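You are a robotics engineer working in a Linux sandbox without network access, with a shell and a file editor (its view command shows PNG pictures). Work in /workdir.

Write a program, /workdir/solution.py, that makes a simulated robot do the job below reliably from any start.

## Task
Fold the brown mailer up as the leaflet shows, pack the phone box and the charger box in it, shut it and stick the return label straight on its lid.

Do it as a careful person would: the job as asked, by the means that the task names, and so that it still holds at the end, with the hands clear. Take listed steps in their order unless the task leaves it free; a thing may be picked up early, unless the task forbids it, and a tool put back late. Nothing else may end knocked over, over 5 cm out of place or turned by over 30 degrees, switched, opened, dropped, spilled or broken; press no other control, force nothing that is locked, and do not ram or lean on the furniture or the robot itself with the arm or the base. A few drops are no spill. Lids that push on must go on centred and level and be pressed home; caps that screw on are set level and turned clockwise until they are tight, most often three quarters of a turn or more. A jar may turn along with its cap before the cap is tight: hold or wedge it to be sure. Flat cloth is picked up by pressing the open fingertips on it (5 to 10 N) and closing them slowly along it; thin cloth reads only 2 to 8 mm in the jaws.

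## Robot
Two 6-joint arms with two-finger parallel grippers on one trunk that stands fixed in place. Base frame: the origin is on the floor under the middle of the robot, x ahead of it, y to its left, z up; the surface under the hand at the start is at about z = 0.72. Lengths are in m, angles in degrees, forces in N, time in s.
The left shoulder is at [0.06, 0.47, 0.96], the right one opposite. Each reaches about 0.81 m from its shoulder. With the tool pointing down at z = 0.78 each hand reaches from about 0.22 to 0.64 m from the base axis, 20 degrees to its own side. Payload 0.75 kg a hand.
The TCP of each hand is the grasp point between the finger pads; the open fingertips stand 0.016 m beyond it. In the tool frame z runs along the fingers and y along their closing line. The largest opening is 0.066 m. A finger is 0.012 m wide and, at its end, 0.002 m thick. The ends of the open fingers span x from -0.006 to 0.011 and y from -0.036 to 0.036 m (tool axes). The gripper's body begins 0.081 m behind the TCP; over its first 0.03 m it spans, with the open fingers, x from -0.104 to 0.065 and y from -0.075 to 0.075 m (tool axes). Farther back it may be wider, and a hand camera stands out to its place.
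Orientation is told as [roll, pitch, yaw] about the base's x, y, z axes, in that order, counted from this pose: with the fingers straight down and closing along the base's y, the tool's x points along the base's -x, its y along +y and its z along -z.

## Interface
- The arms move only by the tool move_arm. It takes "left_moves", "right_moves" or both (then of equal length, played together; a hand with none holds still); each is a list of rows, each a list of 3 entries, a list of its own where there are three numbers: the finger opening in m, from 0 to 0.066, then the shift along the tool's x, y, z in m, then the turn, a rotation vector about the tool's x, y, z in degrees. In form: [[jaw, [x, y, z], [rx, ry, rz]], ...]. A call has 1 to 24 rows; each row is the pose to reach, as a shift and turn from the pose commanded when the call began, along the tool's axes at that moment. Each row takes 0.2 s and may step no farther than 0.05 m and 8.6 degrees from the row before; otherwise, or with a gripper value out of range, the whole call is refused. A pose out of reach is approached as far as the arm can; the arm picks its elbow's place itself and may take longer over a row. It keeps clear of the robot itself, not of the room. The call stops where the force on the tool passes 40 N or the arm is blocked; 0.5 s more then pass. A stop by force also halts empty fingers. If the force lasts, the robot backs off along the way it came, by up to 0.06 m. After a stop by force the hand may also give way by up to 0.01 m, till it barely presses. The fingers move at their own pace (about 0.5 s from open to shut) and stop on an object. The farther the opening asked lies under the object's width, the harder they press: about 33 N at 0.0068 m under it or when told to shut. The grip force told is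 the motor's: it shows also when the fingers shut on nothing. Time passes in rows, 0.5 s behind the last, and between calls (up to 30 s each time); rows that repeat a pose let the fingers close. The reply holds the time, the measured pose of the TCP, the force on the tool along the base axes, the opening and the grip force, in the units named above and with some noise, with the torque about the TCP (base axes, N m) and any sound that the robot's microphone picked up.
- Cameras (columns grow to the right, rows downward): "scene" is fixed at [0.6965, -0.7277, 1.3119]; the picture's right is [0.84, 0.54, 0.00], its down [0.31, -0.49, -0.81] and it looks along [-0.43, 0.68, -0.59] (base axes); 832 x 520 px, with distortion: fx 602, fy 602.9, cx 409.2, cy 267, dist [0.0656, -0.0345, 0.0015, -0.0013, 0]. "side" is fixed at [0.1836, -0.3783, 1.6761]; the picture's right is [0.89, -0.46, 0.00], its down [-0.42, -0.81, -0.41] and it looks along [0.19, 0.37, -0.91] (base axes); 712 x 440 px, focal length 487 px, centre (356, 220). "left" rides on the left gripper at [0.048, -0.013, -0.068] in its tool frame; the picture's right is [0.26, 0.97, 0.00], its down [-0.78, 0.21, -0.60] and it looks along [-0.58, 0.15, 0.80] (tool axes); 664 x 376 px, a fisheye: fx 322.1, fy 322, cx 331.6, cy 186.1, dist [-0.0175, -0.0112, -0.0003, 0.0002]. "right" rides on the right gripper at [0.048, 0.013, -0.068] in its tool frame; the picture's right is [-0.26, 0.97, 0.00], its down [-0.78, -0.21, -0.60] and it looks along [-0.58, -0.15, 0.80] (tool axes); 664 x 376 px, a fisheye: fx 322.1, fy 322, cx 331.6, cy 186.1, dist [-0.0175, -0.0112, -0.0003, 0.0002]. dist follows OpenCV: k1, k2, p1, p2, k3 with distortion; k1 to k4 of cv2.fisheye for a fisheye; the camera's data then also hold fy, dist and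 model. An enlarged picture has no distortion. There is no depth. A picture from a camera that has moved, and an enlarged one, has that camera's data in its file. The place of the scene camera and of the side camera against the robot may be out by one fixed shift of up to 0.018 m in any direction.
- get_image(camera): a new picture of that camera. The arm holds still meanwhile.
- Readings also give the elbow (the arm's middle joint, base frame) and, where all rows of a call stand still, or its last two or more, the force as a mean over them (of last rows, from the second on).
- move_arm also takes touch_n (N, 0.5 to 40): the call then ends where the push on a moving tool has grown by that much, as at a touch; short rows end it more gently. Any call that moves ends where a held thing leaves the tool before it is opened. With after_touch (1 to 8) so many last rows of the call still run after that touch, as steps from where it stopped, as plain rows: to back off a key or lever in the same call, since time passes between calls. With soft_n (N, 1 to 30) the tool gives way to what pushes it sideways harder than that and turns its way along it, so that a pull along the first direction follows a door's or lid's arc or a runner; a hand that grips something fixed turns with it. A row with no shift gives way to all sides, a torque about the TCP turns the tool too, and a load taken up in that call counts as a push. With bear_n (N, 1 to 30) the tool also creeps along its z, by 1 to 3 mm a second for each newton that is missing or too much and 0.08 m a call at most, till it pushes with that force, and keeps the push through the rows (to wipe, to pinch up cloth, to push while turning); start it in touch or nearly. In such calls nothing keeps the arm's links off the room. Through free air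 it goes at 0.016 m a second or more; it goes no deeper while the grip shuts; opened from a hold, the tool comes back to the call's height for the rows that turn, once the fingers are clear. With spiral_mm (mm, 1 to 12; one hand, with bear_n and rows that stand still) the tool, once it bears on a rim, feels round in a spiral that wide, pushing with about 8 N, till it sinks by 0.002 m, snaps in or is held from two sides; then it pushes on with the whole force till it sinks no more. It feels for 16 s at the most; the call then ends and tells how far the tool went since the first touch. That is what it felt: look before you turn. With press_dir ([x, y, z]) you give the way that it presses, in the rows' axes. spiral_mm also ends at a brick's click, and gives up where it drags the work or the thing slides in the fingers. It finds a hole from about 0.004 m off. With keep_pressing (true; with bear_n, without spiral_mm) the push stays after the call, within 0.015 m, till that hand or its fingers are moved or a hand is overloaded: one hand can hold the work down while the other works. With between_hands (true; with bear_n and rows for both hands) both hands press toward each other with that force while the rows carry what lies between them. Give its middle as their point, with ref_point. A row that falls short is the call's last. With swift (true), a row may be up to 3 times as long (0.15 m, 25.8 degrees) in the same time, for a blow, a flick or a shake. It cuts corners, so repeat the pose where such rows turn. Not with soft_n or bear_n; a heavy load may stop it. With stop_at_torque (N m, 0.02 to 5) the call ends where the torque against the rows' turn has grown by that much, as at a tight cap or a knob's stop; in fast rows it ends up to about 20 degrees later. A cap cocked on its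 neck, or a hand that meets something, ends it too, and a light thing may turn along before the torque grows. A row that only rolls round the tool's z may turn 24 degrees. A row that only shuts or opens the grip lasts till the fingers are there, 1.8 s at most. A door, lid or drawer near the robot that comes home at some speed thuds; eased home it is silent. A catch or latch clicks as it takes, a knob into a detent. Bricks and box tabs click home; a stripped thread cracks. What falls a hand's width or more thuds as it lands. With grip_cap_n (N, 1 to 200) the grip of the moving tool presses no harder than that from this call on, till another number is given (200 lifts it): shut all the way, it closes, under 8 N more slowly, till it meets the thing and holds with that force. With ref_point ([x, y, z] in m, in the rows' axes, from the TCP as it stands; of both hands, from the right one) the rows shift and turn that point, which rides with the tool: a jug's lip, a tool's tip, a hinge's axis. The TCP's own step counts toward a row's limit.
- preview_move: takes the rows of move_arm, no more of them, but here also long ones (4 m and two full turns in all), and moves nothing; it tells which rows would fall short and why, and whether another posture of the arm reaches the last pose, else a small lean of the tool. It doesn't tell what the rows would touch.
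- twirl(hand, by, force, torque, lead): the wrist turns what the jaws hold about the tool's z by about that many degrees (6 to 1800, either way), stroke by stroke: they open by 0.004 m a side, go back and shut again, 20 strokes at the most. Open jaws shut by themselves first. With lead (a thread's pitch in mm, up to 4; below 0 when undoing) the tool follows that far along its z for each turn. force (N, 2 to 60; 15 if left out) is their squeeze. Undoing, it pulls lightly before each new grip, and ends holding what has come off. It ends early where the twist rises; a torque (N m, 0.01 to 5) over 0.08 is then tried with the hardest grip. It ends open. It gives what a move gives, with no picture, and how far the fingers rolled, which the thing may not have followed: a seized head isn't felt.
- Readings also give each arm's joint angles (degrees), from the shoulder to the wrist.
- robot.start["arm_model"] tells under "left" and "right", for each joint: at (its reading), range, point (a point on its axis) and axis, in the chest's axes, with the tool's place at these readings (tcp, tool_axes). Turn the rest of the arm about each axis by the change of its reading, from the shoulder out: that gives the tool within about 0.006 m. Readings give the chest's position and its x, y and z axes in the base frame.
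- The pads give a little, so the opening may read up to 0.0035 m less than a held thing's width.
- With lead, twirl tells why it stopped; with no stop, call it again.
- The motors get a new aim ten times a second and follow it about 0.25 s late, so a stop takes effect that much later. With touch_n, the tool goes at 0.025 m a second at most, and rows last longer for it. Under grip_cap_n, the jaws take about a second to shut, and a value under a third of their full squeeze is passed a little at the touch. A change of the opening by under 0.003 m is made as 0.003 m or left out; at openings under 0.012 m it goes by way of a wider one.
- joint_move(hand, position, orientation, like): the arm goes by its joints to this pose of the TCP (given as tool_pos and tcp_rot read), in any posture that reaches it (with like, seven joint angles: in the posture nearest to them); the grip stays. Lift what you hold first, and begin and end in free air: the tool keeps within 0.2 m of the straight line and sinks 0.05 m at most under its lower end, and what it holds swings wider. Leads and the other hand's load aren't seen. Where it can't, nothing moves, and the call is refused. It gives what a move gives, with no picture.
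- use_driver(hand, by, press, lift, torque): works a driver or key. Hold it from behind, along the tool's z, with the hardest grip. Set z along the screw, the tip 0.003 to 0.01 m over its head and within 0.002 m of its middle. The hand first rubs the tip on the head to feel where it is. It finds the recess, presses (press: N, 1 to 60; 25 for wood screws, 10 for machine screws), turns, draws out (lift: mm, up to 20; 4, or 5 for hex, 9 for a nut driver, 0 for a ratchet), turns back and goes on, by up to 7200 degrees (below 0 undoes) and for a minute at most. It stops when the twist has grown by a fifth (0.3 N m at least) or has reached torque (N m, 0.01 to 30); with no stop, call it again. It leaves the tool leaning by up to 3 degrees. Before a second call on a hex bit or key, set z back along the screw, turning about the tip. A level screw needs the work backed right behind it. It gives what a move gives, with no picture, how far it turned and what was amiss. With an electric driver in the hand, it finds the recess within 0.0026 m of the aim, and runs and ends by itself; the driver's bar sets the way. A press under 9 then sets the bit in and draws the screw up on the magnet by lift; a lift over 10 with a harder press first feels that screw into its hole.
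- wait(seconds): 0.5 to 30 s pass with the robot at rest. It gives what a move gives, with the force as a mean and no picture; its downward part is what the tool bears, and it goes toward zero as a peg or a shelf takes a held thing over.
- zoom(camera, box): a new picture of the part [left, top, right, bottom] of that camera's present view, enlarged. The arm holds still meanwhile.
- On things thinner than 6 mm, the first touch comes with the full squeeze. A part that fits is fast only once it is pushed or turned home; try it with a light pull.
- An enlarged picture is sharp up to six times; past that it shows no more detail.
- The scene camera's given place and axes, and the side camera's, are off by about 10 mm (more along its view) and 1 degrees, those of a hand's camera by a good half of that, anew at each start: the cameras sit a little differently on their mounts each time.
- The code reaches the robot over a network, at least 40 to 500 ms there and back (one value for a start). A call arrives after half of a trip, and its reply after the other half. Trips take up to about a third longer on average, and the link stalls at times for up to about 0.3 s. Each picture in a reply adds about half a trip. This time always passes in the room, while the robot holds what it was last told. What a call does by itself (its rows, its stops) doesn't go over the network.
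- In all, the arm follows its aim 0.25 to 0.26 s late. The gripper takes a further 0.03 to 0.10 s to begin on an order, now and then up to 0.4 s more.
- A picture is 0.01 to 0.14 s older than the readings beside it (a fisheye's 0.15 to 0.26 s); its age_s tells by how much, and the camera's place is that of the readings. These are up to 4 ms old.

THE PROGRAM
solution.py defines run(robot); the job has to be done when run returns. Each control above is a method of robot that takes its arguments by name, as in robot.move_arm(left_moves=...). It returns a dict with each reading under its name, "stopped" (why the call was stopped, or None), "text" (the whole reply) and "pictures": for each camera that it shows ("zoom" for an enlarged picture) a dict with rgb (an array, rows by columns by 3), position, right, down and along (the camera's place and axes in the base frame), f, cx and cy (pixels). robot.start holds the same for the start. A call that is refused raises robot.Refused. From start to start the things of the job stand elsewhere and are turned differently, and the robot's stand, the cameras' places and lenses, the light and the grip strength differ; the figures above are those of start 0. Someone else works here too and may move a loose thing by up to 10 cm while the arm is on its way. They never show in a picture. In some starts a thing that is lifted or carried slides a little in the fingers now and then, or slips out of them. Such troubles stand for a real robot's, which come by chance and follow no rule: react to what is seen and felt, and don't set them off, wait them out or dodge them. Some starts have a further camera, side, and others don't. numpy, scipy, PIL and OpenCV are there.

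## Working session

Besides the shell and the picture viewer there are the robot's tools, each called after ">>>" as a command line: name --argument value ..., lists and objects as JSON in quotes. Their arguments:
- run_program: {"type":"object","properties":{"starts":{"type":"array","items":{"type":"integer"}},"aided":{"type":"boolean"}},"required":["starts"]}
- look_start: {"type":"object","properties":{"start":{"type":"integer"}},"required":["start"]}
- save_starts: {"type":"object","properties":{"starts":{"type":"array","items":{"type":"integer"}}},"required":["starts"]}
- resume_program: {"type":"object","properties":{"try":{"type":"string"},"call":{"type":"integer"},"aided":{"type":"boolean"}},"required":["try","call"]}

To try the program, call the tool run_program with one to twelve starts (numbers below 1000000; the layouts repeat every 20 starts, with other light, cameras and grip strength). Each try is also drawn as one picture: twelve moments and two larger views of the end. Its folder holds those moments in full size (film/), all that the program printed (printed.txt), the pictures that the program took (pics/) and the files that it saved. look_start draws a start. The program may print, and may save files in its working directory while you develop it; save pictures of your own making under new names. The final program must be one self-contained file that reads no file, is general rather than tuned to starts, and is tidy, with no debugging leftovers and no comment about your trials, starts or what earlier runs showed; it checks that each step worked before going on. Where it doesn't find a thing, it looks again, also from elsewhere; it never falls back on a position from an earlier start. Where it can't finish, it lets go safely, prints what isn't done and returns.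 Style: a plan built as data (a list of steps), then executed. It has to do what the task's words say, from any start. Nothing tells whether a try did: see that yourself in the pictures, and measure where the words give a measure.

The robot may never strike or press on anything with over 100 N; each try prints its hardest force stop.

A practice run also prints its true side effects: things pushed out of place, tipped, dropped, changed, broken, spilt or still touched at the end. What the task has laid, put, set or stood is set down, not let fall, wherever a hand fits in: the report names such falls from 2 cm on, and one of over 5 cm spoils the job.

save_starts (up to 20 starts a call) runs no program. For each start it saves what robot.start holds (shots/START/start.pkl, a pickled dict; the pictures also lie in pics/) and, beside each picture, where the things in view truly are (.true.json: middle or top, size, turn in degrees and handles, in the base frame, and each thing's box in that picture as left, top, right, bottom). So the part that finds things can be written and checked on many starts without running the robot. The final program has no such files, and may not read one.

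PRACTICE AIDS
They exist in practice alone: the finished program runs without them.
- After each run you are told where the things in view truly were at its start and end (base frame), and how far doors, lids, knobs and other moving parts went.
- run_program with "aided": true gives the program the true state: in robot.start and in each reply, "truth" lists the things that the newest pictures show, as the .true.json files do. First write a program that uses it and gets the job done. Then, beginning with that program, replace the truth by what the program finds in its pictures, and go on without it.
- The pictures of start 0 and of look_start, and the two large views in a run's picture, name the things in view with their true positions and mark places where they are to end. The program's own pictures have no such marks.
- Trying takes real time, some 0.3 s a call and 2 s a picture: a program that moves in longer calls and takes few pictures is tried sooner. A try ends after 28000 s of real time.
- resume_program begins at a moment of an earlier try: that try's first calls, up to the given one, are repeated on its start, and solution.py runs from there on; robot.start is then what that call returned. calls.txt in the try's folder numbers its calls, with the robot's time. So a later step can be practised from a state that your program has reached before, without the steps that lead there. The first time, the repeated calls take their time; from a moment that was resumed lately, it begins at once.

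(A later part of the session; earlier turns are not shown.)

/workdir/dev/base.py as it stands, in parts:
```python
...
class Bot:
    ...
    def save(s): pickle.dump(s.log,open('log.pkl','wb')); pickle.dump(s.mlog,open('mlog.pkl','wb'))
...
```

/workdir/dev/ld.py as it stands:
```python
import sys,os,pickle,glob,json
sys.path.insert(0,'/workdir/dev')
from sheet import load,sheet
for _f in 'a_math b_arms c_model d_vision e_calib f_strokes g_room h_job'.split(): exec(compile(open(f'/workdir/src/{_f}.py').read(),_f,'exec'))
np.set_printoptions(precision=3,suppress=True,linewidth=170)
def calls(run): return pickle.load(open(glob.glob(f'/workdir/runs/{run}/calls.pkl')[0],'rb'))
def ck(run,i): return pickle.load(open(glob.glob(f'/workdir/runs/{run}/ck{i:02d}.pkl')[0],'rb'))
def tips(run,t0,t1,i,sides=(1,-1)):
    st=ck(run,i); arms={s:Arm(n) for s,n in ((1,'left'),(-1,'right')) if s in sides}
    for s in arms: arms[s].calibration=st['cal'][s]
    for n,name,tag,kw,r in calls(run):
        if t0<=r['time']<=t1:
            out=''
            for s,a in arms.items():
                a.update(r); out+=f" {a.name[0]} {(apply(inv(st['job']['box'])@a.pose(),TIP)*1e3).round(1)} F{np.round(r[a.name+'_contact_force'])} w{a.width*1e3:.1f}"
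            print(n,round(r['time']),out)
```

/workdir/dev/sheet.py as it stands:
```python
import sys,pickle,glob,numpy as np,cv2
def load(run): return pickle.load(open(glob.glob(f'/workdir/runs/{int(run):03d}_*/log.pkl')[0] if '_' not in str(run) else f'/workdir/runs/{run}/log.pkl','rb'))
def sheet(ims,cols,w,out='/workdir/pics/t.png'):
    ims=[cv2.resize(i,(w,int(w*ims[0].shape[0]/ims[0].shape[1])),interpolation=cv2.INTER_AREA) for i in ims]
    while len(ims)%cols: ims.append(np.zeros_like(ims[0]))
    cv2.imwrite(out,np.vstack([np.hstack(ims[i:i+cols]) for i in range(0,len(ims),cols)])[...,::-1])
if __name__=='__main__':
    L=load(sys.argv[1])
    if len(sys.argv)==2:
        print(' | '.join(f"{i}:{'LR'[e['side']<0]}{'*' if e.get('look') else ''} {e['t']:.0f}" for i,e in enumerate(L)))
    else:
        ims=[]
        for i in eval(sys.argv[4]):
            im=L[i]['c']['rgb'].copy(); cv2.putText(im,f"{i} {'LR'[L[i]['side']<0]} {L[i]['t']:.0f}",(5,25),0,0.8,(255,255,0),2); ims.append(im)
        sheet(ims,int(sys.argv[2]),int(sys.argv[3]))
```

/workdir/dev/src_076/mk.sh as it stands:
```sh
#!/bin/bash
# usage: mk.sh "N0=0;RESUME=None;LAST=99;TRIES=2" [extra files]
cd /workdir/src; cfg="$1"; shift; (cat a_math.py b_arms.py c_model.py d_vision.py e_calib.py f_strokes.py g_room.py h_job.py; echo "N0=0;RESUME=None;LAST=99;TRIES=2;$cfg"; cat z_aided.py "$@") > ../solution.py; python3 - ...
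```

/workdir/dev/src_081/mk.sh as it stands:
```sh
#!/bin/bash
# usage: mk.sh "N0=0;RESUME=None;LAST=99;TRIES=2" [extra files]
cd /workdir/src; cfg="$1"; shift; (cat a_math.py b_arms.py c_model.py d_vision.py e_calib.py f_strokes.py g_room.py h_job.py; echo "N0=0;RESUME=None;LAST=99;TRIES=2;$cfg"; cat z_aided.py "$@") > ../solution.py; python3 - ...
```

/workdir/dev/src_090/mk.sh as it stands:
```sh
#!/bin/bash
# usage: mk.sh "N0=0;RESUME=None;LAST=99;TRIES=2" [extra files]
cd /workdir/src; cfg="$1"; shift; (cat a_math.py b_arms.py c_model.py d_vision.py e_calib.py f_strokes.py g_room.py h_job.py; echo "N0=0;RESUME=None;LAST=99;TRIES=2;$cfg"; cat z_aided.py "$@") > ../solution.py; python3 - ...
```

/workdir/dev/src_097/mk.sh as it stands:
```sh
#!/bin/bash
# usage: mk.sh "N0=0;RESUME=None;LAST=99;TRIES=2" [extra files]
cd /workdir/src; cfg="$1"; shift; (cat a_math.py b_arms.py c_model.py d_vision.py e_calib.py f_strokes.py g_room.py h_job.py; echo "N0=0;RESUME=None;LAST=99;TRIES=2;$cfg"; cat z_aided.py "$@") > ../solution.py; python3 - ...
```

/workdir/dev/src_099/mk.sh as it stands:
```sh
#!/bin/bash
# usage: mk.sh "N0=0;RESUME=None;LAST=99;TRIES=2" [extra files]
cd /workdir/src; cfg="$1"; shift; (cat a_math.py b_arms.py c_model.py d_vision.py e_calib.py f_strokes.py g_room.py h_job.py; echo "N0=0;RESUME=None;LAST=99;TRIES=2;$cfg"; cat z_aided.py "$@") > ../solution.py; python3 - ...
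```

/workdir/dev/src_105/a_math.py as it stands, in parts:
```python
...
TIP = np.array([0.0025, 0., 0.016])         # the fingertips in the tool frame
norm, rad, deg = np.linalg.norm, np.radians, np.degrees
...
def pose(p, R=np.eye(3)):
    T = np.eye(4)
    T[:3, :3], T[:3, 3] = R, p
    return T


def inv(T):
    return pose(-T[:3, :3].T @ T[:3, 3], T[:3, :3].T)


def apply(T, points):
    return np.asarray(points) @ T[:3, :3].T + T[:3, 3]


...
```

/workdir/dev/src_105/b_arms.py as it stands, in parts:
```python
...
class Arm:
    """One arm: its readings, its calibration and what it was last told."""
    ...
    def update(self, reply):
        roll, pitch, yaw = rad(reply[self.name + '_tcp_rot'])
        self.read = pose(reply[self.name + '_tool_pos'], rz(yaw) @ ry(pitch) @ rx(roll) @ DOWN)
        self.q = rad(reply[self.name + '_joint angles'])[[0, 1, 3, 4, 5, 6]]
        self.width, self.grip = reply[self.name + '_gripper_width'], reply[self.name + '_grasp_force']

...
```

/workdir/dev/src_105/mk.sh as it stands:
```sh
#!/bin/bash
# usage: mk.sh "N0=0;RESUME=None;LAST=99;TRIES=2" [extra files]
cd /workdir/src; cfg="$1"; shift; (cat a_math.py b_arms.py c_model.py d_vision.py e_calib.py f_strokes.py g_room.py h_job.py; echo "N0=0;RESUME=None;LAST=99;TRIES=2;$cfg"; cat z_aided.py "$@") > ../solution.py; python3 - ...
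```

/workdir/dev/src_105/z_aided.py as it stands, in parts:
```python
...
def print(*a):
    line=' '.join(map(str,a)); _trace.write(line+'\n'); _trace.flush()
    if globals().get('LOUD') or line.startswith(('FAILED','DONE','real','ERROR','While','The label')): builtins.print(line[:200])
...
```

```bash
cd /workdir; cp solution.py dev/solution_107.py; head -c 600 runs/107_start218/calls.txt; wc -l runs/107_start218/calls.txt; grep -n "get_image" runs/107_start218/calls.txt | awk 'NR>30' | cut -c1-60 | paste - - - - | head -30; ls runs/107_start218/pics/*.png | tail -24 | xargs -n1 basename | tr '\n' ' '
```

```text
1 1.1 s wait
2 3.2 s joint_move
3 5.2 s joint_move
4 6.3 s wait
5 6.4 s get_image
6 6.6 s get_image
7 7.9 s move_arm
8 9.1 s wait
9 9.2 s get_image
10 12.3 s move_arm
11 13.5 s wait
12 13.6 s get_image
13 15.1 s move_arm
14 16.2 s wait
15 16.3 s get_image
16 18.0 s move_arm
17 19.2 s wait
18 19.3 s get_image
19 22.4 s move_arm
20 23.6 s wait
21 23.7 s get_image
22 25.4 s move_arm
23 26.6 s wait
24 26.7 s get_image
25 30.0 s move_arm
26 31.2 s wait
27 31.3 s get_image
28 35.8 s move_arm
29 37.0 s wait
30 37.3 s get_image
31 39.1 s joint_move
32 40.3 s move_arm
33 41.5 s wait
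34 41.6 s get_image707 runs/107_start218/calls.txt
170:170 290.3 s get_image	171:171 290.5 s get_image	193:193 321.1 s get_image	194:194 321.2 s get_image
208:208 345.2 s get_image	209:209 345.4 s get_image	241:241 438.6 s get_image	242:242 438.8 s get_image
257:257 461.8 s get_image	258:258 462.0 s get_image	275:275 485.4 s get_image	276:276 485.6 s get_image
291:291 507.7 s get_image	292:292 507.8 s get_image	312:312 537.7 s get_image	313:313 537.8 s get_image
333:333 577.9 s get_image	334:334 578.1 s get_image	356:356 621.9 s get_image	357:357 622.1 s get_image
376:376 650.9 s get_image	377:377 651.1 s get_image	403:403 695.9 s get_image	404:404 696.0 s get_image
427:427 738.2 s get_image	428:428 738.4 s get_image	450:450 779.4 s get_image	451:451 779.6 s get_image
479:479 827.9 s get_image	480:480 828.0 s get_image	522:522 921.8 s get_image	523:523 922.0 s get_image
527:527 930.5 s get_image	528:528 930.7 s get_image	566:566 1010.8 s get_image	567:567 1010.9 s get_image
571:571 1018.1 s get_image	572:572 1018.3 s get_image	615:615 1103.7 s get_image	616:616 1103.9 s get_image
620:620 1110.8 s get_image	621:621 1111.0 s get_image	659:659 1194.9 s get_image	660:660 1195.1 s get_image
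664:664 1201.6 s get_image	665:665 1201.8 s get_image	701:701 1283.9 s get_image	702:702 1284.1 s get_image
706:706 1289.8 s get_image	707:707 1289.9 s get_image		
499_left.png 500_right.png 529_left.png 530_right.png 575_left.png 576_right.png 581_left.png 582_right.png 621_left.png 622_right.png 626_left.png 627_right.png 672_left.png 673_right.png 677_left.png 678_right.png 717_left.png 718_right.png 722_left.png 723_right.png 761_left.png 762_right.png 766_left.png 767_right.png 
```

```bash
cd /workdir; python3 - <<'E'
from PIL import Image,ImageDraw
import glob
P=sorted(glob.glob('runs/107_start218/pics/*.png'),key=lambda s:int(s.split('/')[-1].split('_')[0]))
sel=P[-24:-12]
W,H=664,376; S=Image.new('RGB',(W*2,H*3))
sel=[sel[i] for i in (2,3,4,5,8,9)]
for k,p in enumerate(sel):
    im=Image.open(p).convert('RGB').crop((166,130,498,318+58)).resize((507,376),Image.LANCZOS); ImageDraw.Draw(im).text((4,4),p.split('/')[-1],fill=(255,255,0)); S.paste(im,(k%2*507,k//2*H))
S.crop((0,0,1014,H*3)).save('pics/t.png')
E
```

```text
(no output)
```

View /workdir/pics/t.png

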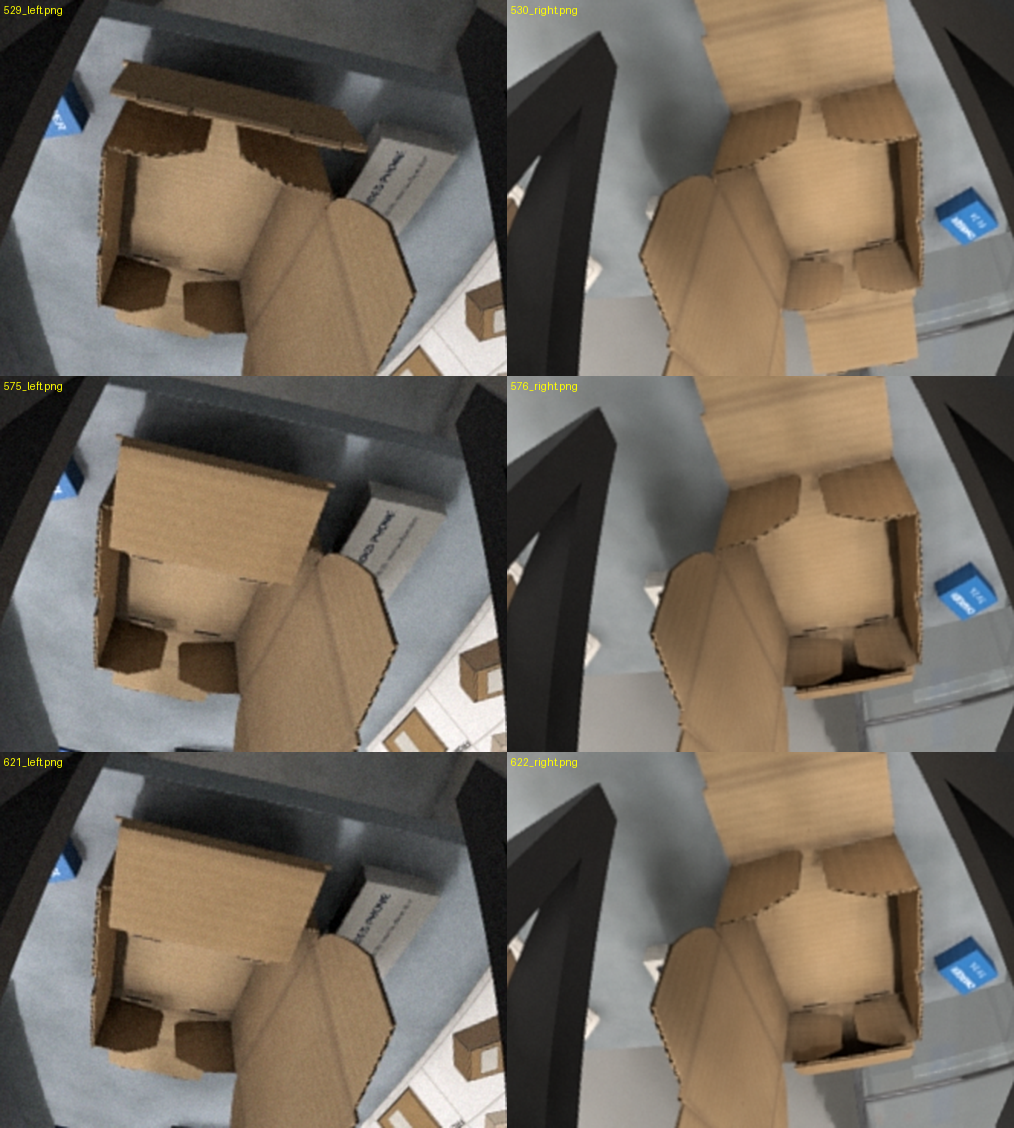

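```bash
cd /workdir; cat dev/w7.py; python3 dev/w7.py 105 2>&1 | tail -14; cat dev/w6.py | head -30; cd src; ./mk.sh "TRIES=2;LAST0=9"
```

```text
exec(open('/workdir/dev/ld.py').read())
for run in sorted(os.listdir('/workdir/runs')):
    if not run.startswith(tuple(sys.argv[1:])): continue
    L=load(run); last={}
    for e in L:
        if e.get('look') and e['side']>0 and e['before']['expected']: last[e['tag']]=e
    tags=['raise the front wall','raise the back wall','fold the right ears in','fold the left ears in','lift the left side']
    if tags[-1] in last: print(run,' | '.join(f"{last[t]['angles']['front']:.0f} {last[t]['angles']['back']:.0f}"+(f" mv{norm((inv(last[t]['before']['box'])@last[t]['box'])[:2,3])*1e3:.0f}" if 'ears' in t else '') for t in tags if t in last))
105_start111 88 0 | 88 86 | 87 82 mv2 | 88 86 mv2 | 88 86
105_start112 89 0 | 89 86 | 89 84 mv4 | 88 85 mv4 | 88 85
105_start113 88 0 | 88 88 | 86 86 mv2 | 88 87 mv1 | 88 87
105_start114 86 0 | 86 84 | 87 83 mv2 | 86 84 mv1 | 86 83
105_start115 87 0 | 88 86 | 88 84 mv1 | 87 86 mv1 | 88 86
105_start116 88 0 | 88 87 | 87 86 mv1 | 88 86 mv3 | 88 86
105_start117 87 0 | 90 81 | 88 84 mv1 | 87 83 mv2 | 87 82
105_start118 88 0 | 89 86 | 87 86 mv2 | 88 85 mv2 | 88 85
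105_start121 87 0 | 87 85 | 85 84 mv3 | 87 85 mv1 | 87 85
105_start128 87 0 | 87 86 | 87 85 mv3 | 88 85 mv1 | 88 85
exec(open('/workdir/dev/ld.py').read())
for run in sorted(os.listdir('/workdir/runs')):
    if not run.startswith(tuple(sys.argv[1:])): continue
    for i,side in ((9,1),(11,-1)):
        try: st=ck(run,i); nx=ck(run,i+1) if os.path.exists(f'/workdir/runs/{run}/ck{i+1:02d}.pkl') else {'t':1e9}
        except IndexError: continue
        L=load(run); a=Arm('left' if side>0 else 'right'); a.calibration=st['cal'][side]; out=[]; A=st['job']['angles']; tag='LR'[side<0]
        box=st['job']['box']
        for n,name,tg,kw,r in calls(run):
            if st['t']<=r['time']<=nx['t'] and name=='move_arm' and a.name+'_moves' in kw:
                a.update(r); looks=[e for e in L if e.get('look') and e['t']<r['time']]; box=looks[-1]['box']
                tip=apply(inv(box)@a.pose(),TIP)*1e3*[1,side,1]
                if 7.4<a.width*1e3<9.5 and kw.get('grip_cap_n') in(13,19,25) and len(kw[a.name+'_moves'])>=9: out.append(f"({tip[0]:.0f},{tip[1]:.1f},{tip[2]:.0f} F{r[a.name+'_contact_force'][2]:.0f} w{a.width*1e3:.1f})"+'*'*str(r.get('heard')).count('click'))
        print(run[4:],tag,f"{A['front']:.0f} {A['back']:.0f} e{A['front_ear'+tag]:.0f} {A['back_ear'+tag]:.0f}",*out[:4])
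```

>>> run_program --starts '[218]' --aided true

```text
start 218: the program ran to its end; ended at 957 s after 551 calls; force stops 0; side effects: none; picture: runs/108_start218/film.png
truly, at the start (base frame, m): brown mailer middle [0.306, -0.139, 0.721], turned -88.0 degrees; phone box middle [0.481, 0.152, 0.729], turned 87.0 degrees; brown mailer inside top [0.31, -0.139, 0.723], turned -88.0 degrees; charger box middle [0.335, 0.189, 0.729], turned -64.0 degrees; return label middle [0.397, -0.373, 0.795], turned -86.0 degrees; brown mailer left inner wall middle [0.3, 0.054, 0.721], turned to 0.0 degrees (shut 90.0, open 0.0); brown mailer left wall top middle [0.301, 0.021, 0.721], turned to 0.0 degrees (shut 90.0, open 0.0); brown mailer right back ear middle [0.395, -0.256, 0.721], turned to 0.0 degrees (shut 90.0, open 0.0); brown mailer right outer wall middle [0.31, -0.267, 0.721], turned to -0.0 degrees (shut 90.0, open 0.0); brown mailer right wall top middle [0.311, -0.3, 0.721], turned to 0.0 degrees (shut 90.0, open 0.0); brown mailer back wall middle [0.393, -0.137, 0.721], turned to -0.0 degrees (shut 90.0, open 0.0); brown mailer left outer wall middle [0.302, -0.011, 0.721], turned to -0.0 degrees (shut 90.0, open 0.0); label feeder middle [0.44, -0.37, 0.757], turned -86.0 degrees; brown mailer left back ear middle [0.387, -0.017, 0.721], turned to 0.0 degrees (shut 90.0, open 0.0); brown mailer right inner wall middle [0.312, -0.332, 0.721], turned to 0.0 degrees (shut 90.0, open 0.0); brown mailer right lid wing middle [0.481, -0.243, 0.721], turned to 0.0 degrees (shut 90.0, open 0.0)
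truly, at the end (base frame, m): brown mailer middle [0.359, 0.114, 0.721], turned -88.0 degrees; phone box middle [0.481, 0.152, 0.729], turned 87.0 degrees; brown mailer inside top [0.363, 0.114, 0.723], turned -88.0 degrees; charger box middle [0.241, 0.188, 0.729], turned -64.0 degrees; return label middle [0.397, -0.373, 0.795], turned -86.0 degrees; brown mailer left lid wing middle [0.416, 0.224, 0.836], turned to 1.2 degrees (shut 90.0, open 0.0); brown mailer right lid wing middle [0.424, 0.007, 0.836], turned to 0.8 degrees (shut 90.0, open 0.0); brown mailer right inner wall middle [0.367, -0.079, 0.727], turned to 10.9 degrees (shut 90.0, open 0.0); brown mailer left wall top middle [0.356, 0.209, 0.781], turned to 82.8 degrees (shut 90.0, open 0.0); brown mailer right wall top middle [0.365, -0.047, 0.722], turned to -0.2 degrees (shut 90.0, open 0.0); brown mailer left outer wall middle [0.356, 0.212, 0.751], turned to 89.5 degrees (shut 90.0, open 0.0); brown mailer left inner wall middle [0.356, 0.205, 0.752], turned to 96.4 degrees (shut 90.0, open 0.0); brown mailer left back ear middle [0.388, 0.21, 0.751], turned to 89.5 degrees (shut 90.0, open 0.0); brown mailer left front ear middle [0.323, 0.207, 0.751], turned to 89.5 degrees (shut 90.0, open 0.0); brown mailer right back ear middle [0.396, 0.015, 0.751], turned to 78.0 degrees (shut 90.0, open 0.0); brown mailer right outer wall middle [0.364, -0.014, 0.722], turned to 0.2 degrees (shut 90.0, open 0.0)
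truly, parts that move: brown mailer left inner wall turns from 90 (shut) to 0 (open) degrees: 0 at the start, 0 to 116.4 on the way, 96.4 at the end; brown mailer left wall top turns from 90 (shut) to 0 (open) degrees: 0 at the start, -0.7 to 83.8 on the way, 82.8 at the end; brown mailer right back ear turns from 90 (shut) to 0 (open) degrees: 0 at the start, -26.8 to 151.2 on the way, 78 at the end; brown mailer right outer wall turns from 90 (shut) to 0 (open) degrees: -0 at the start, -0.2 to 0.9 on the way, 0.2 at the end; brown mailer right wall top turns from 90 (shut) to 0 (open) degrees: 0 at the start, -0.2 to 8.1 on the way, -0.2 at the end; brown mailer back wall turns from 90 (shut) to 0 (open) degrees: -0 at the start, -0 to 92.5 on the way, 87.9 at the end; brown mailer left outer wall turns from 90 (shut) to 0 (open) degrees: -0 at the start, -4 to 90.9 on the way, 89.5 at the end; brown mailer left back ear turns from 90 (shut) to 0 (open) degrees: 0 at the start, -13.9 to 151.7 on the way, 89.5 at the end
DONE @ 551
real 516
```

```bash
cd /workdir; sed -n '/^3 raise/,$p' runs/108_start218/trace.txt | cut -c1-170; python3 dev/w6.py 108 105 2>&1 | grep " L "
```

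```text
3 raise the back wall @146
  plan 355 opt3 [ 0.34 -0.04] -12 tow=0 gap -8 margin 1 lee 13 things 4
  plan 125 opt2 [ 0.32 -0.03] -8 tow=0 gap 2 margin -1 lee 13 things 3
    slide charger [0.331 0.193] [-0.1 -0. ]
    seen charger [0.232 0.189] -64.0
    slid, off by [ 7. -5.]
  283s #30  | moved [0 0] 0 
  plan 132 opt3 [ 0.32 -0.04] -8 tow=0 gap 2 margin -1 lee 13 things 4
  313s #32  | moved [-1  2] 0 
  plan 138 opt3 [ 0.319 -0.037] -8 tow=None gap 2 margin -2 lee 12 things 4
  plan 138 opt3 [ 0.319 -0.037] -8 tow=None gap 2 margin -2 lee 12 things 3
  plan 56 opt0 [0.325 0.04 ] -8 tow=0 gap 22 margin 7 lee 9 things 3
  337s #34 back_earR=14 | moved [1 1] -1 
  429s #36 back=85 back_earR=-6 | moved [-5 -7] -1 
4 loosen the left side @238
  plan 14 opt0 [ 0.315 -0.042] -10 tow=None gap 38 margin 10 lee 16 things 4
  452s #38 innerL=8 | moved [ 2 -2] 1 
5 loosen the right side @253
  plan 27 opt0 [ 0.35 -0.04] 0 tow=0 gap 23 margin 32 lee 25 things 4
  484s #40 back=80 | moved [-3  2] 0 
  plan 1 opt0 [ 0.347 -0.038] 0 tow=None gap 24 margin 29 lee 25 things 4
  507s #42 innerR=13 | moved [3 2] -1 
6 fold the right ears in @294
  plan 35 opt0 [0.375 0.01 ] 12 tow=0 gap 22 margin 41 lee 13 things 4
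  541s #44  | moved [-2 -1] 0 m0.5
  plan 7 opt0 [0.373 0.009] 12 tow=None gap 22 margin 39 lee 13 things 4
  587s #46 back=84 back_earR=79 | moved [1 0] 0 
  plan 8 opt0 [0.374 0.01 ] 12 tow=None gap 23 margin 40 lee 13 things 4
  630s #48 front_earR=88 | moved [2 1] 1 
7 fold the left ears in @369
  plan 41 opt0 [0.36 0.11] 4 tow=0 gap 22 margin 6 lee 10 things 4
  658s #50 back=80 innerL=12 | moved [-4  0] -1 
  plan 19 opt0 [0.356 0.11 ] 3 tow=None gap 18 margin 6 lee 8 things 4
  701s #52 back=84 back_earL=83 | moved [ 0 -2] -1 
  plan 19 opt0 [0.357 0.109] 3 tow=None gap 18 margin 8 lee 10 things 4
  741s #54 front_earL=90 | moved [1 1] 0 
8 lift the left side @432
  plan 12 opt0 [0.357 0.11 ] 2 tow=None gap 38 margin 6 lee 10 things 4
   refused joint_move it found no way there; nothing moved
   refused joint_move it found no way there; nothing moved
  789s #56  | moved [0 0] 0 
  plan 12 opt0 [0.357 0.111] 2 tow=None gap 38 margin 6 lee 10 things 4
    ground 811s left -4.0
  835s #58 outerL=48 innerL=18 | moved [0 3] 0  topL!12
9 roll the left side over @488
  plan 15 opt0 [0.357 0.113] 2 tow=None gap 38 margin 3 lee 10 things 4
  931s #60 front=83 outerL=93 topL=89 innerL=97 | moved [3 0] -1  topL!71 innerL!108
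   ! 945 heard: click, click
  956s #62 front=88 back=89 back_earL=88 topL=100 innerL=84 | moved [-2  1] 1  topL!83 innerL!96
DONE @ 551
settles [1.6 1.9 0.8]
real 516
start111 L 88 86 e86 93 (-27,94.9,21 F17 w8.8)**
start112 L 88 85 e88 92 (-26,94.6,22 F18 w9.0)**
start113 L 88 87 e87 93 (-25,93.9,20 F18 w8.9)**
start114 L 86 83 e91 95 (-25,95.1,19 F16 w8.8)**
start115 L 88 86 e91 94 (-26,94.3,20 F16 w8.8)**
start116 L 88 86 e88 93 (-28,94.7,21 F18 w8.8)**
start117 L 87 82 e88 84
start118 L 88 85 e90 86 (-27,94.5,18 F14 w8.8)**
start121 L 87 85 e86 99 (-26,93.5,20 F16 w9.0)**
start128 L 88 85 e90 90 (-27,95.3,18 F16 w8.8)**
start218 L 86 81 e90 83 (-26,94.3,18 F14 w8.9) (-26,94.0,19 F24 w8.6) (-25,94.2,22 F33 w8.3) (-25,93.7,22 F33 w8.3)
```

```bash
cd /workdir/src; ./mk.sh "RESUME=[('108_start218',9)];LAST=9;TRIES=1;TRACE=lambda s,arms,ways,o:3 if arms[0].side>0 and ways[0].p[0]==-28 and ways[0].p[1]<101 else 0"; sed -n 486,490p ../runs/108_start218/calls.txt; cd ..; python3 - <<'E'
exec(open('/workdir/dev/ld.py').read())
for run in ['108_start218']+[f'105_start{s}' for s in (111,114,117,118,128)]:
    L=load(run); out=[]
    for e in L:
        if e.get('look') and e['side']<0 and 'back' in e['now']: out.append(f"{e['tag'].replace(' the','')[:12]}:{e['truth']['back']['now']:.0f}/{e['angles']['back']:.0f}")
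    print(run,*[o for o in out if not o.endswith(('0/0',))][:12])
    st=ck(run,3); n=ck(run,4); a={s:Arm(k) for s,k in ((1,'left'),(-1,'right'))}
    for c in calls(run):
        if st['t']<c[4]['time']<n['t'] and c[1]=='wait' and c[3]['seconds']==30:
            box=[e for e in L if e.get('look') and e['t']<c[4]['time']][-1]['box']
            for s in a:
                a[s].calibration=st['cal'][s]; a[s].update(c[4]); p=apply(inv(box)@a[s].pose(),TIP)*1e3
                if p[2]>10: print('   dwell',s,p.round(),'angle',round(deg(np.arctan2(p[2]-1.4,p[0]-56.5))),'w',a[s].width, 'box moved',(inv(box)@n['job']['box'])[:2,3]*1e3)
E
```

```text
486 835.3 s get_image
487 838.7 s move_arm
488 842.1 s joint_move
489 843.4 s move_arm
490 845.3 s joint_move
108_start218
   dwell -1 [  31. -113.   21.] angle 142 w 0.0036 box moved [-4.506 -6.779]
105_start111
   dwell 1 [ 29. 109.  21.] angle 145 w 0.0031 box moved [-3.265  3.254]
105_start114
   dwell 1 [ 31. 110.  20.] angle 144 w 0.0039 box moved [-3.  3.]
105_start117
   dwell 1 [ 33. 107.  27.] angle 133 w 0.0032 box moved [-5.415  4.114]
105_start118
   dwell -1 [  33. -110.   23.] angle 138 w 0.0031 box moved [-3.615 -2.633]
105_start128
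   dwell 1 [ 33. 109.  24.] angle 137 w 0.0034 box moved [-1.482  3.508]
```

>>> resume_program --try "108_start218" --call 488 --aided true

```text
start 218: the program ran to its end; ended at 997 s after 143 calls; force stops 0; side effects: none; picture: runs/109_start218/film.png
truly, at the start (base frame, m): brown mailer middle [0.306, -0.139, 0.721], turned -88.0 degrees; phone box middle [0.481, 0.152, 0.729], turned 87.0 degrees; brown mailer inside top [0.31, -0.139, 0.723], turned -88.0 degrees; charger box middle [0.335, 0.189, 0.729], turned -64.0 degrees; return label middle [0.397, -0.373, 0.795], turned -86.0 degrees; brown mailer left inner wall middle [0.3, 0.054, 0.721], turned to 0.0 degrees (shut 90.0, open 0.0); brown mailer left wall top middle [0.301, 0.021, 0.721], turned to 0.0 degrees (shut 90.0, open 0.0); brown mailer right back ear middle [0.395, -0.256, 0.721], turned to 0.0 degrees (shut 90.0, open 0.0); brown mailer right outer wall middle [0.31, -0.267, 0.721], turned to -0.0 degrees (shut 90.0, open 0.0); brown mailer right wall top middle [0.311, -0.3, 0.721], turned to 0.0 degrees (shut 90.0, open 0.0); brown mailer back wall middle [0.393, -0.137, 0.721], turned to -0.0 degrees (shut 90.0, open 0.0); brown mailer left outer wall middle [0.302, -0.011, 0.721], turned to -0.0 degrees (shut 90.0, open 0.0); label feeder middle [0.44, -0.37, 0.757], turned -86.0 degrees; brown mailer left back ear middle [0.387, -0.017, 0.721], turned to 0.0 degrees (shut 90.0, open 0.0); brown mailer right inner wall middle [0.312, -0.332, 0.721], turned to 0.0 degrees (shut 90.0, open 0.0); brown mailer right lid wing middle [0.481, -0.243, 0.721], turned to 0.0 degrees (shut 90.0, open 0.0)
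truly, at the end (base frame, m): brown mailer middle [0.357, 0.116, 0.721], turned -88.0 degrees; phone box middle [0.481, 0.152, 0.729], turned 87.0 degrees; brown mailer inside top [0.361, 0.116, 0.723], turned -88.0 degrees; charger box middle [0.241, 0.188, 0.729], turned -64.0 degrees; return label middle [0.397, -0.373, 0.795], turned -86.0 degrees; brown mailer left lid wing middle [0.413, 0.227, 0.836], turned to 1.2 degrees (shut 90.0, open 0.0); brown mailer right lid wing middle [0.422, 0.01, 0.836], turned to 0.8 degrees (shut 90.0, open 0.0); brown mailer right inner wall middle [0.365, -0.077, 0.727], turned to 10.9 degrees (shut 90.0, open 0.0); brown mailer left wall top middle [0.354, 0.211, 0.781], turned to 78.9 degrees (shut 90.0, open 0.0); brown mailer right wall top middle [0.363, -0.045, 0.722], turned to -0.2 degrees (shut 90.0, open 0.0); brown mailer left outer wall middle [0.353, 0.214, 0.751], turned to 89.6 degrees (shut 90.0, open 0.0); brown mailer left inner wall middle [0.354, 0.207, 0.753], turned to 100.3 degrees (shut 90.0, open 0.0); brown mailer left back ear middle [0.386, 0.212, 0.751], turned to 89.5 degrees (shut 90.0, open 0.0); brown mailer left front ear middle [0.321, 0.21, 0.751], turned to 89.5 degrees (shut 90.0, open 0.0); brown mailer right back ear middle [0.394, 0.017, 0.751], turned to 78.0 degrees (shut 90.0, open 0.0); brown mailer right outer wall middle [0.362, -0.012, 0.722], turned to 0.3 degrees (shut 90.0, open 0.0)
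truly, parts that move: brown mailer left inner wall turns from 90 (shut) to 0 (open) degrees: 0 at the start, 0 to 114.3 on the way, 100.3 at the end; brown mailer left wall top turns from 90 (shut) to 0 (open) degrees: 0 at the start, -0.7 to 79.6 on the way, 78.9 at the end; brown mailer right back ear turns from 90 (shut) to 0 (open) degrees: 0 at the start, -26.8 to 151.2 on the way, 78 at the end; brown mailer right outer wall turns from 90 (shut) to 0 (open) degrees: -0 at the start, -0.2 to 0.9 on the way, 0.3 at the end; brown mailer right wall top turns from 90 (shut) to 0 (open) degrees: 0 at the start, -0.2 to 8.1 on the way, -0.2 at the end; brown mailer back wall turns from 90 (shut) to 0 (open) degrees: -0 at the start, -0 to 92.4 on the way, 87.9 at the end; brown mailer left outer wall turns from 90 (shut) to 0 (open) degrees: -0 at the start, -4 to 91.5 on the way, 89.6 at the end; brown mailer left back ear turns from 90 (shut) to 0 (open) degrees: 0 at the start, -13.9 to 151.7 on the way, 89.5 at the end
DONE @ 631
real 123
```

```bash
cd /workdir; md5sum dev/solution_107.py; cut -c1-150 runs/109_start218/trace.txt
```

```text
84497c6ef670a178d3438858191bcc79  dev/solution_107.py
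9 roll the left side over @489
  plan 15 opt0 [0.357 0.113] 2 tow=None gap 38 margin 3 lee 10 things 4
#1 [-28  80  61] l d[ 0 -2  1] F[ 0  0 -2] w30.7/0 
#3 [-28  71  59] l d[ 1 -1  1] F[-2  2  4] w38.3/1 topL=56.3 outerL=81.8 back_earL=97.0
#5 [-28  68  53] l d[ 0 -4  1] F[-2 -1  8] w42.9/1 topL=48.9 innerL=67.7 outerL=89.0 back_earL=109.0 back=84.4
#7 [-28  67  45] l d[ 0 -3  0] F[-1  0  3] w38.0/0 topL=60.7 innerL=71.3 outerL=84.0 back_earL=88.5
#9 [-28  67  34] l d[-1  1 -3] F[-2  2  2] w31.7/0 innerL=79.3 outerL=87.3 topL=70.4
#11 [-28  71  23] l d[-1  2 -2] F[-2  2  3] w29.0/1 innerL=85.8 topL=75.2
#13 [-28  80  21] l d[1 2 2] F[-3  0  0] w26.7/1 outerL=89.2 innerL=97.9
#15 [-28  90  23] l d[ 1 -1  1] F[ 4 -3  1] w8.3/26 front_earL=89.7 innerL=114.3 topL=65.5
#17 [-28  90  18] l d[ 2 -1  0] F[ 0  0 13] w8.6/13 innerL=109.6 topL=70.5
#19 [-28  90  18] l d[ 2 -2  0] F[-1  2  4] w8.6/13 
#21 [-28  90  18] l d[ 1 -3  0] F[0 1 1] w13.9/1 innerL=107.7 topL=68.1
#23 [-28  90  29] l d[ 0 -4  1] F[ 1 -2 -5] w14.2/2 topL=63.9
#25 [-28  90  29] l d[ 0 -2  1] F[ 1 -2 -1] w8.6/17 innerL=114.2 topL=65.7
#27 [-28  90  18] l d[ 2 -2  1] F[-3  2 23] w8.6/18 innerL=106.1 topL=74.1
#29 [-28  90  18] l d[ 2 -2  1] F[-3  3  8] w8.6/17 
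#31 [-28  90  18] l d[ 1 -2 -1] F[-2  2  1] w13.5/0 
#33 [-28  90  29] l d[ 1 -4  1] F[ 1 -1 -3] w13.5/0 
#35 [-28  90  29] l d[ 0 -2  1] F[ 0 -2  0] w8.6/25 
   ! 938 heard: click, click
#37 [-28  90  18] l d[ 3 -2  3] F[-5  4 33] w8.3/25 innerL=100.7 topL=79.6
#39 [-28  90  18] l d[ 3 -2  3] F[-2  5 11] w8.3/25 back=86.3
#41 [-28  90  18] l d[ 2 -3  0] F[-1  1  1] w14.5/0 front=87.7
#43 [-28  78  19] l d[-2 -1  1] F[ 3 -4 -3] w36.3/0 
#45 [-28  78  94] l d[-1 -1  1] F[-1 -1 -2] w36.3/0 
#47 [-28 118 119] l d[-2 -1 -1] F[ 0 -1  1] w36.3/0 
#49 [-15 195 145] l d[ 0 -1  1] F[-1 -1 -4] w36.3/0 
  971s #50 back=89 front_earL=82 outerL=92 topL=89 innerL=98 | moved [2 0] -1  topL!78 front_earL!90
  996s #52  | moved [-3  3] 0  topL!79 front_earL!90
DONE @ 631
settles [1.8 2.1 0.6]
real 123
```

```bash
cd /workdir; cat > dev/w9.py <<'E'
exec(open('/workdir/dev/ld.py').read())
for run in sorted(os.listdir('/workdir/runs')):
    if not run.startswith(tuple(sys.argv[1:])): continue
    try: L=load(run)
    except Exception: continue
    def f(e,k): return f"{e['truth'][k]['now']:.0f}" if k in e['now'] else '--'
    out=[]
    for tag in ('lift the left side','roll the left side over'):
        E=[(a,b) for a,b in zip(L,L[1:]) if a.get('look') and a['side']>0 and a['tag']==tag and a['before']['expected']]
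        for a,b in (E[-1:] if 'lift' in tag else E):
            a={**a,'now':set(a['now'])|set(b['now']),'truth':b['truth']}
            out.append(f"f{f(a,'front')} b{f(a,'back')}/{a['angles']['back']:.0f}"+(f" eR{f(a,'back_earR')}/{a['angles']['back_earR']:.0f}" if 'lift' in tag else f" t{f(a,'topL')}"))
    print(run[4:].replace('start',''),' | '.join(out))
E
python3 dev/w9.py 102 105 108 109 099; python3 - <<'E'
import pickle
L=pickle.load(open('/workdir/runs/109_start218/log.pkl','rb'))
for i in (5,13,15,17,27,37,39,51,53):
    e=L[i]; print(i,{k:(round(e['truth'][k]['now'],1),e['truth'][k]['centre'][2]) for k in ('front','back','front_earL','back_earL','outerL','topL','innerL') if k in e['now']})
E
```

```text
61 f-- b--/85 eR--/96 | f-- b--/88 t82 | f-- b--/88 t92
62 f-- b--/84 eR80/81 | f-- b--/88 t81 | f-- b--/88 t92
63 f-- b--/83 eR85/85 | f-- b--/88 t79 | f-- b--/88 t88
70 f-- b--/86 eR79/80 | f-- b--/88 t81 | f-- b--/88 t90
73 f-- b--/86 eR83/86 | f-- b--/88 t82 | f-- b--/88 t89
74 f-- b--/84 eR--/98 | f-- b--/88 t81 | f-- b--/88 t89
77 f-- b--/85 eR86/85 | f-- b--/88 t82 | f-- b--/88 t91
78 f-- b--/86 eR87/87 | f-- b--/88 t81 | f-- b--/88 t91
81 f-- b--/86 eR81/82 | f-- b--/88 t83 | f-- b--/88 t90
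93 f-- b--/87 eR--/92 | f-- b--/88 t81 | f-- b--/88 t90
100 f-- b--/85 eR82/83 | f-- b--/87 t80 | f-- b--/88 t89
102 f-- b--/83 eR86/85 | f-- b--/89 t78 | f-- b--/89 t95
104 f-- b--/84 eR--/90 | f-- b--/88 t80 | f-- b--/88 t88
105 f-- b--/85 eR--/85 | f-- b--/88 t81 | f-- b--/88 t88
106 f-- b--/85 eR--/83 | f-- b--/89 t82 | f-- b--/89 t90
107 f-- b--/84 eR--/81 | f-- b--/88 t80 | f-- b--/88 t90
108 f-- b--/76 eR82/83 | f-- b--/82 t35 | f-- b--/82 t35 | f-- b--/84 t35 | f-- b--/86 t35 | f-- b--/86 t35 | f-- b--/86 t35 | f-- b--/86 t35 | f-- b--/86 t35
109 f-- b--/81 eR91/92 | f-- b--/84 t76 | f-- b--/88 t91
110 f-- b--/84 eR85/87 | f-- b--/88 t81 | f-- b--/88 t89
119 f-- b--/84 eR82/84 | f-- b--/88 t82 | f-- b--/88 t92
111 f-- b--/86 eR81/84 | f-- b--/88 t82 | f-- b--/88 t92
112 f-- b--/85 eR81/83 | f-- b--/89 t81 | f-- b--/89 t95
113 f-- b--/87 eR80/82 | f-- b--/88 t81 | f-- b--/88 t90
114 f-- b--/83 eR--/92 | f-- b--/88 t80 | f-- b--/88 t90
115 f-- b--/86 eR88/90 | f-- b--/88 t81 | f-- b--/88 t89
116 f-- b--/86 eR--/93 | f-- b--/88 t80 | f-- b--/88 t90
117 f-- b--/82 eR88/88 | f-- b--/89 t81 | f-- b--/89 t93
118 f-- b--/85 eR82/84 | f-- b--/88 t82 | f-- b--/89 t90
121 f-- b--/85 eR79/80 | f-- b--/89 t81 | f-- b--/89 t90
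128 f-- b--/85 eR81/82 | f-- b--/88 t81 | f-- b--/88 t90
218 f-- b--/81 eR78/79 | f-- b--/85 t71 | f-- b--/89 t83
218 f-- b--/89 t78 | f-- b--/89 t79
5 {'front': (85.7, 0.751), 'back': (84.4, 0.751), 'front_earL': (89.4, 0.751), 'back_earL': (109.0, 0.752), 'outerL': (89.0, 0.751), 'topL': (48.9, 0.783), 'innerL': (67.7, 0.773)}
13 {'front': (85.4, 0.751), 'back': (84.8, 0.751), 'front_earL': (89.4, 0.752), 'back_earL': (89.4, 0.752), 'outerL': (89.2, 0.751), 'topL': (73.9, 0.782), 'innerL': (97.9, 0.754)}
15 {'front': (85.4, 0.751), 'back': (84.7, 0.751), 'front_earL': (89.7, 0.752), 'back_earL': (89.7, 0.752), 'outerL': (90.1, 0.751), 'topL': (65.5, 0.782), 'innerL': (114.3, 0.754)}
17 {'front': (85.4, 0.751), 'back': (84.7, 0.751), 'front_earL': (89.8, 0.752), 'back_earL': (89.8, 0.752), 'outerL': (90.3, 0.751), 'topL': (70.5, 0.782), 'innerL': (109.6, 0.754)}
27 {'front': (85.3, 0.751), 'back': (84.6, 0.751), 'front_earL': (89.8, 0.752), 'back_earL': (89.9, 0.752), 'outerL': (90.3, 0.751), 'topL': (74.1, 0.781), 'innerL': (106.1, 0.753)}
37 {'front': (86.0, 0.751), 'back': (85.7, 0.751), 'front_earL': (90.0, 0.751), 'back_earL': (90.0, 0.751), 'outerL': (90.4, 0.751), 'topL': (79.6, 0.781), 'innerL': (100.7, 0.753)}
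39 {'front': (86.4, 0.751), 'back': (86.3, 0.751), 'front_earL': (90.0, 0.751), 'back_earL': (90.0, 0.751), 'outerL': (90.4, 0.751), 'topL': (79.6, 0.781), 'innerL': (100.7, 0.753)}
51 {'front_earL': (89.5, 0.751), 'back_earL': (89.5, 0.751), 'outerL': (89.6, 0.751), 'topL': (78.3, 0.781), 'innerL': (100.9, 0.753)}
53 {'front_earL': (89.5, 0.751), 'back_earL': (89.5, 0.751), 'outerL': (89.6, 0.751), 'topL': (78.9, 0.781), 'innerL': (100.3, 0.753)}
```

```bash
cd /workdir; cat > dev/w10.py <<'E'
exec(open('/workdir/dev/ld.py').read())
for run in sorted(os.listdir('/workdir/runs')):
    if not run.startswith(tuple(sys.argv[1:])): continue
    line=run[4:].replace('start','')
    for i,side in ((9,1),(11,-1)):
        try: st=ck(run,i); nx=ck(run,i+1) if os.path.exists(f'/workdir/runs/{run}/ck{i+1:02d}.pkl') else {'t':1e9}
        except IndexError: continue
        L=load(run); a=Arm('left' if side>0 else 'right'); a.calibration=st['cal'][side]; draws=[]; out=''
        for n,name,tg,kw,r in calls(run):
            if not st['t']<=r['time']<=nx['t']: continue
            a.update(r); looks=[e for e in L if e.get('look') and e['t']<r['time']]; box=looks[-1]['box'] if looks else st['job']['box']
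            tip=apply(inv(box)@a.pose(),TIP)*1e3*[1,side,1]; F=box[:3,:3].T@r[a.name+'_contact_force']*[1,side,1]
            if name=='wait' and kw['seconds']==10: out+=f" v{tip[1]:.1f} z{tip[2]:.1f} F({F[1]:.0f},{F[2]:.0f}) w{a.width*1e3:.0f}"
            if name=='wait' and kw['seconds']==1: out+=f" seat z{tip[2]:.1f} F{F[2]:.0f}"
            if name=='move_arm' and kw.get('grip_cap_n') in(13,19,25) and len(kw.get(a.name+'_moves',[]))>=9: draws.append(f"{F[2]:.0f}"+'*'*('click' in str(r.get('heard'))))
        line+=f" | {'LR'[side<0]}{out} d[{' '.join(draws[:4])}]"
    print(line)
E
python3 dev/w10.py 102 105 108 099 | cut -c1-170; grep -h "ground" runs/105_*/trace.txt runs/108_*/trace.txt | awk '{printf "%s:%s:%s ",$2,substr($3,1,1),$4}'
```

```text
61 | L v92.5 z50.4 F(-2,10) w28 seat z61.2 F24 d[15*] | R v93.6 z50.4 F(0,10) w28 seat z59.7 F28 d[16*]
62 | L v93.2 z47.2 F(-2,6) w28 seat z60.8 F26 d[15*] | R v94.8 z48.8 F(-0,11) w28 seat z60.3 F29 d[13*]
63 | L v93.8 z45.6 F(-3,5) w28 seat z61.7 F21 d[14*] | R v95.4 z48.4 F(0,10) w27 seat z59.9 F28 d[16*]
70 | L v91.5 z51.3 F(-1,11) w28 seat z62.0 F30 d[14*] | R v96.1 z49.2 F(-1,10) w28 seat z60.1 F29 d[17*]
73 | L v94.5 z45.8 F(-2,5) w28 seat z62.9 F14 d[16*] | R v94.9 z47.6 F(-1,7) w28 seat z59.5 F25 d[16*]
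74 | L v92.7 z46.3 F(-2,4) w28 seat z61.6 F25 d[16*] | R v93.9 z49.6 F(-1,10) w27 seat z60.7 F26 d[16*]
77 | L v92.3 z52.0 F(-0,10) w28 seat z60.9 F28 d[16*] | R v96.0 z47.5 F(0,8) w28 seat z60.4 F30 d[16*]
78 | L v91.2 z45.3 F(-2,4) w27 seat z61.2 F21 d[16*] | R v94.9 z49.1 F(1,10) w28 seat z60.2 F28 d[17*]
81 | L v93.1 z49.2 F(-2,8) w27 seat z61.8 F27 d[12*] | R v94.7 z50.2 F(1,11) w28 seat z60.4 F28 d[13*]
93 | L v93.9 z46.4 F(-0,7) w27 seat z62.7 F18 d[17*] | R v95.0 z45.1 F(-3,4) w27 seat z61.6 F28 d[17*]
100 | L v92.7 z49.2 F(-2,9) w28 seat z62.4 F24 d[18*] | R v93.8 z49.6 F(-0,8) w28 seat z61.3 F27 d[16*]
102 | L v93.9 z44.8 F(-3,4) w28 seat z60.2 F28 d[18] | R v95.4 z50.0 F(1,11) w28 seat z60.2 F28 d[17*]
104 | L v93.0 z48.4 F(-1,8) w28 seat z62.3 F27 d[14*] | R v93.9 z48.9 F(0,9) w27 seat z59.7 F28 d[14*]
105 | L v92.4 z49.7 F(0,10) w28 seat z61.1 F26 d[16*] | R v94.2 z50.1 F(1,11) w28 seat z59.4 F29 d[18*]
106 | L v93.5 z46.2 F(-1,6) w28 seat z63.0 F20 d[14*] | R v96.3 z45.4 F(-1,7) w28 seat z60.7 F29 d[18*]
107 | L v93.7 z48.7 F(-4,8) w29 seat z60.9 F25 d[14*] | R v94.6 z47.9 F(-2,8) w28 seat z61.2 F25 d[13*]
108 | L v93.4 z45.6 F(-2,7) w28 d[17 26 35 35]
109 | L v94.9 z45.8 F(-1,5) w28 seat z60.7 F27 d[18 25 32 33] | R v93.2 z50.5 F(-1,12) w29 seat z60.4 F30 d[19*]
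110 | L v93.5 z46.4 F(-3,5) w28 seat z61.8 F23 d[16*] | R v94.7 z49.5 F(-0,10) w28 seat z60.7 F28 d[15*]
119 | L v95.2 z45.6 F(-2,6) w28 seat z61.6 F24 d[13*] | R v96.1 z48.6 F(-0,10) w28 seat z59.9 F29 d[12*]
111 | L v92.4 z49.8 F(-1,9) w28 seat z62.4 F23 d[17*] | R v95.1 z48.6 F(-1,9) w28 seat z61.1 F29 d[17*]
112 | L v93.1 z49.6 F(-0,10) w28 seat z60.2 F27 d[18*] | R v94.4 z48.3 F(-1,8) w28 seat z60.9 F30 d[17*]
113 | L v93.7 z45.8 F(-3,6) w28 seat z63.2 F16 d[18*] | R v93.8 z48.4 F(-1,7) w28 seat z62.2 F26 d[18*]
114 | L v91.2 z51.1 F(-1,12) w29 seat z61.4 F27 d[16*] | R v93.2 z46.6 F(-1,10) w28 seat z60.4 F26 d[17*]
115 | L v92.8 z49.4 F(-1,9) w28 seat z61.7 F29 d[16*] | R v95.4 z44.6 F(-2,4) w28 seat z60.9 F26 d[16*]
116 | L v91.4 z49.1 F(-1,9) w27 seat z61.6 F26 d[18*] | R v92.4 z48.6 F(-0,9) w28 seat z61.1 F22 d[19*]
117 | L v94.7 z46.4 F(-1,7) w28 seat z61.3 F22 d[16*] | R v96.0 z49.7 F(0,9) w28 seat z60.0 F29 d[17*]
118 | L v94.4 z46.0 F(-2,6) w27 seat z61.9 F18 d[14*] | R v93.6 z49.1 F(1,11) w28 seat z59.6 F28 d[14*]
121 | L v91.3 z52.0 F(-1,12) w28 seat z61.3 F25 d[16*] | R v96.2 z50.2 F(1,11) w28 seat z59.7 F28 d[17*]
128 | L v93.1 z47.1 F(-3,6) w28 seat z63.1 F22 d[16*] | R v93.5 z48.4 F(-0,8) w28 seat z62.0 F26 d[15*]
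218 | L v95.2 z45.7 F(-2,5) w28 seat z63.3 F18 d[14 24 33 33]
1550s:l:3.7 112s:l:3.6 1078s:r:2.5 1754s:l:3.3 1409s:l:3.2 118s:l:2.9 881s:l:-3.9 1710s:l:3.9 1740s:l:3.3 101s:l:3.1 811s:l:-4.0 
```

```bash
cd /workdir/src; ./mk.sh "RESUME=[('108_start218',9)];LAST=9;TRIES=1;TRACE=lambda s,arms,ways,o:3 if arms[0].side>0 and len(ways)==9 else 0"
```

```text
(no output)
```

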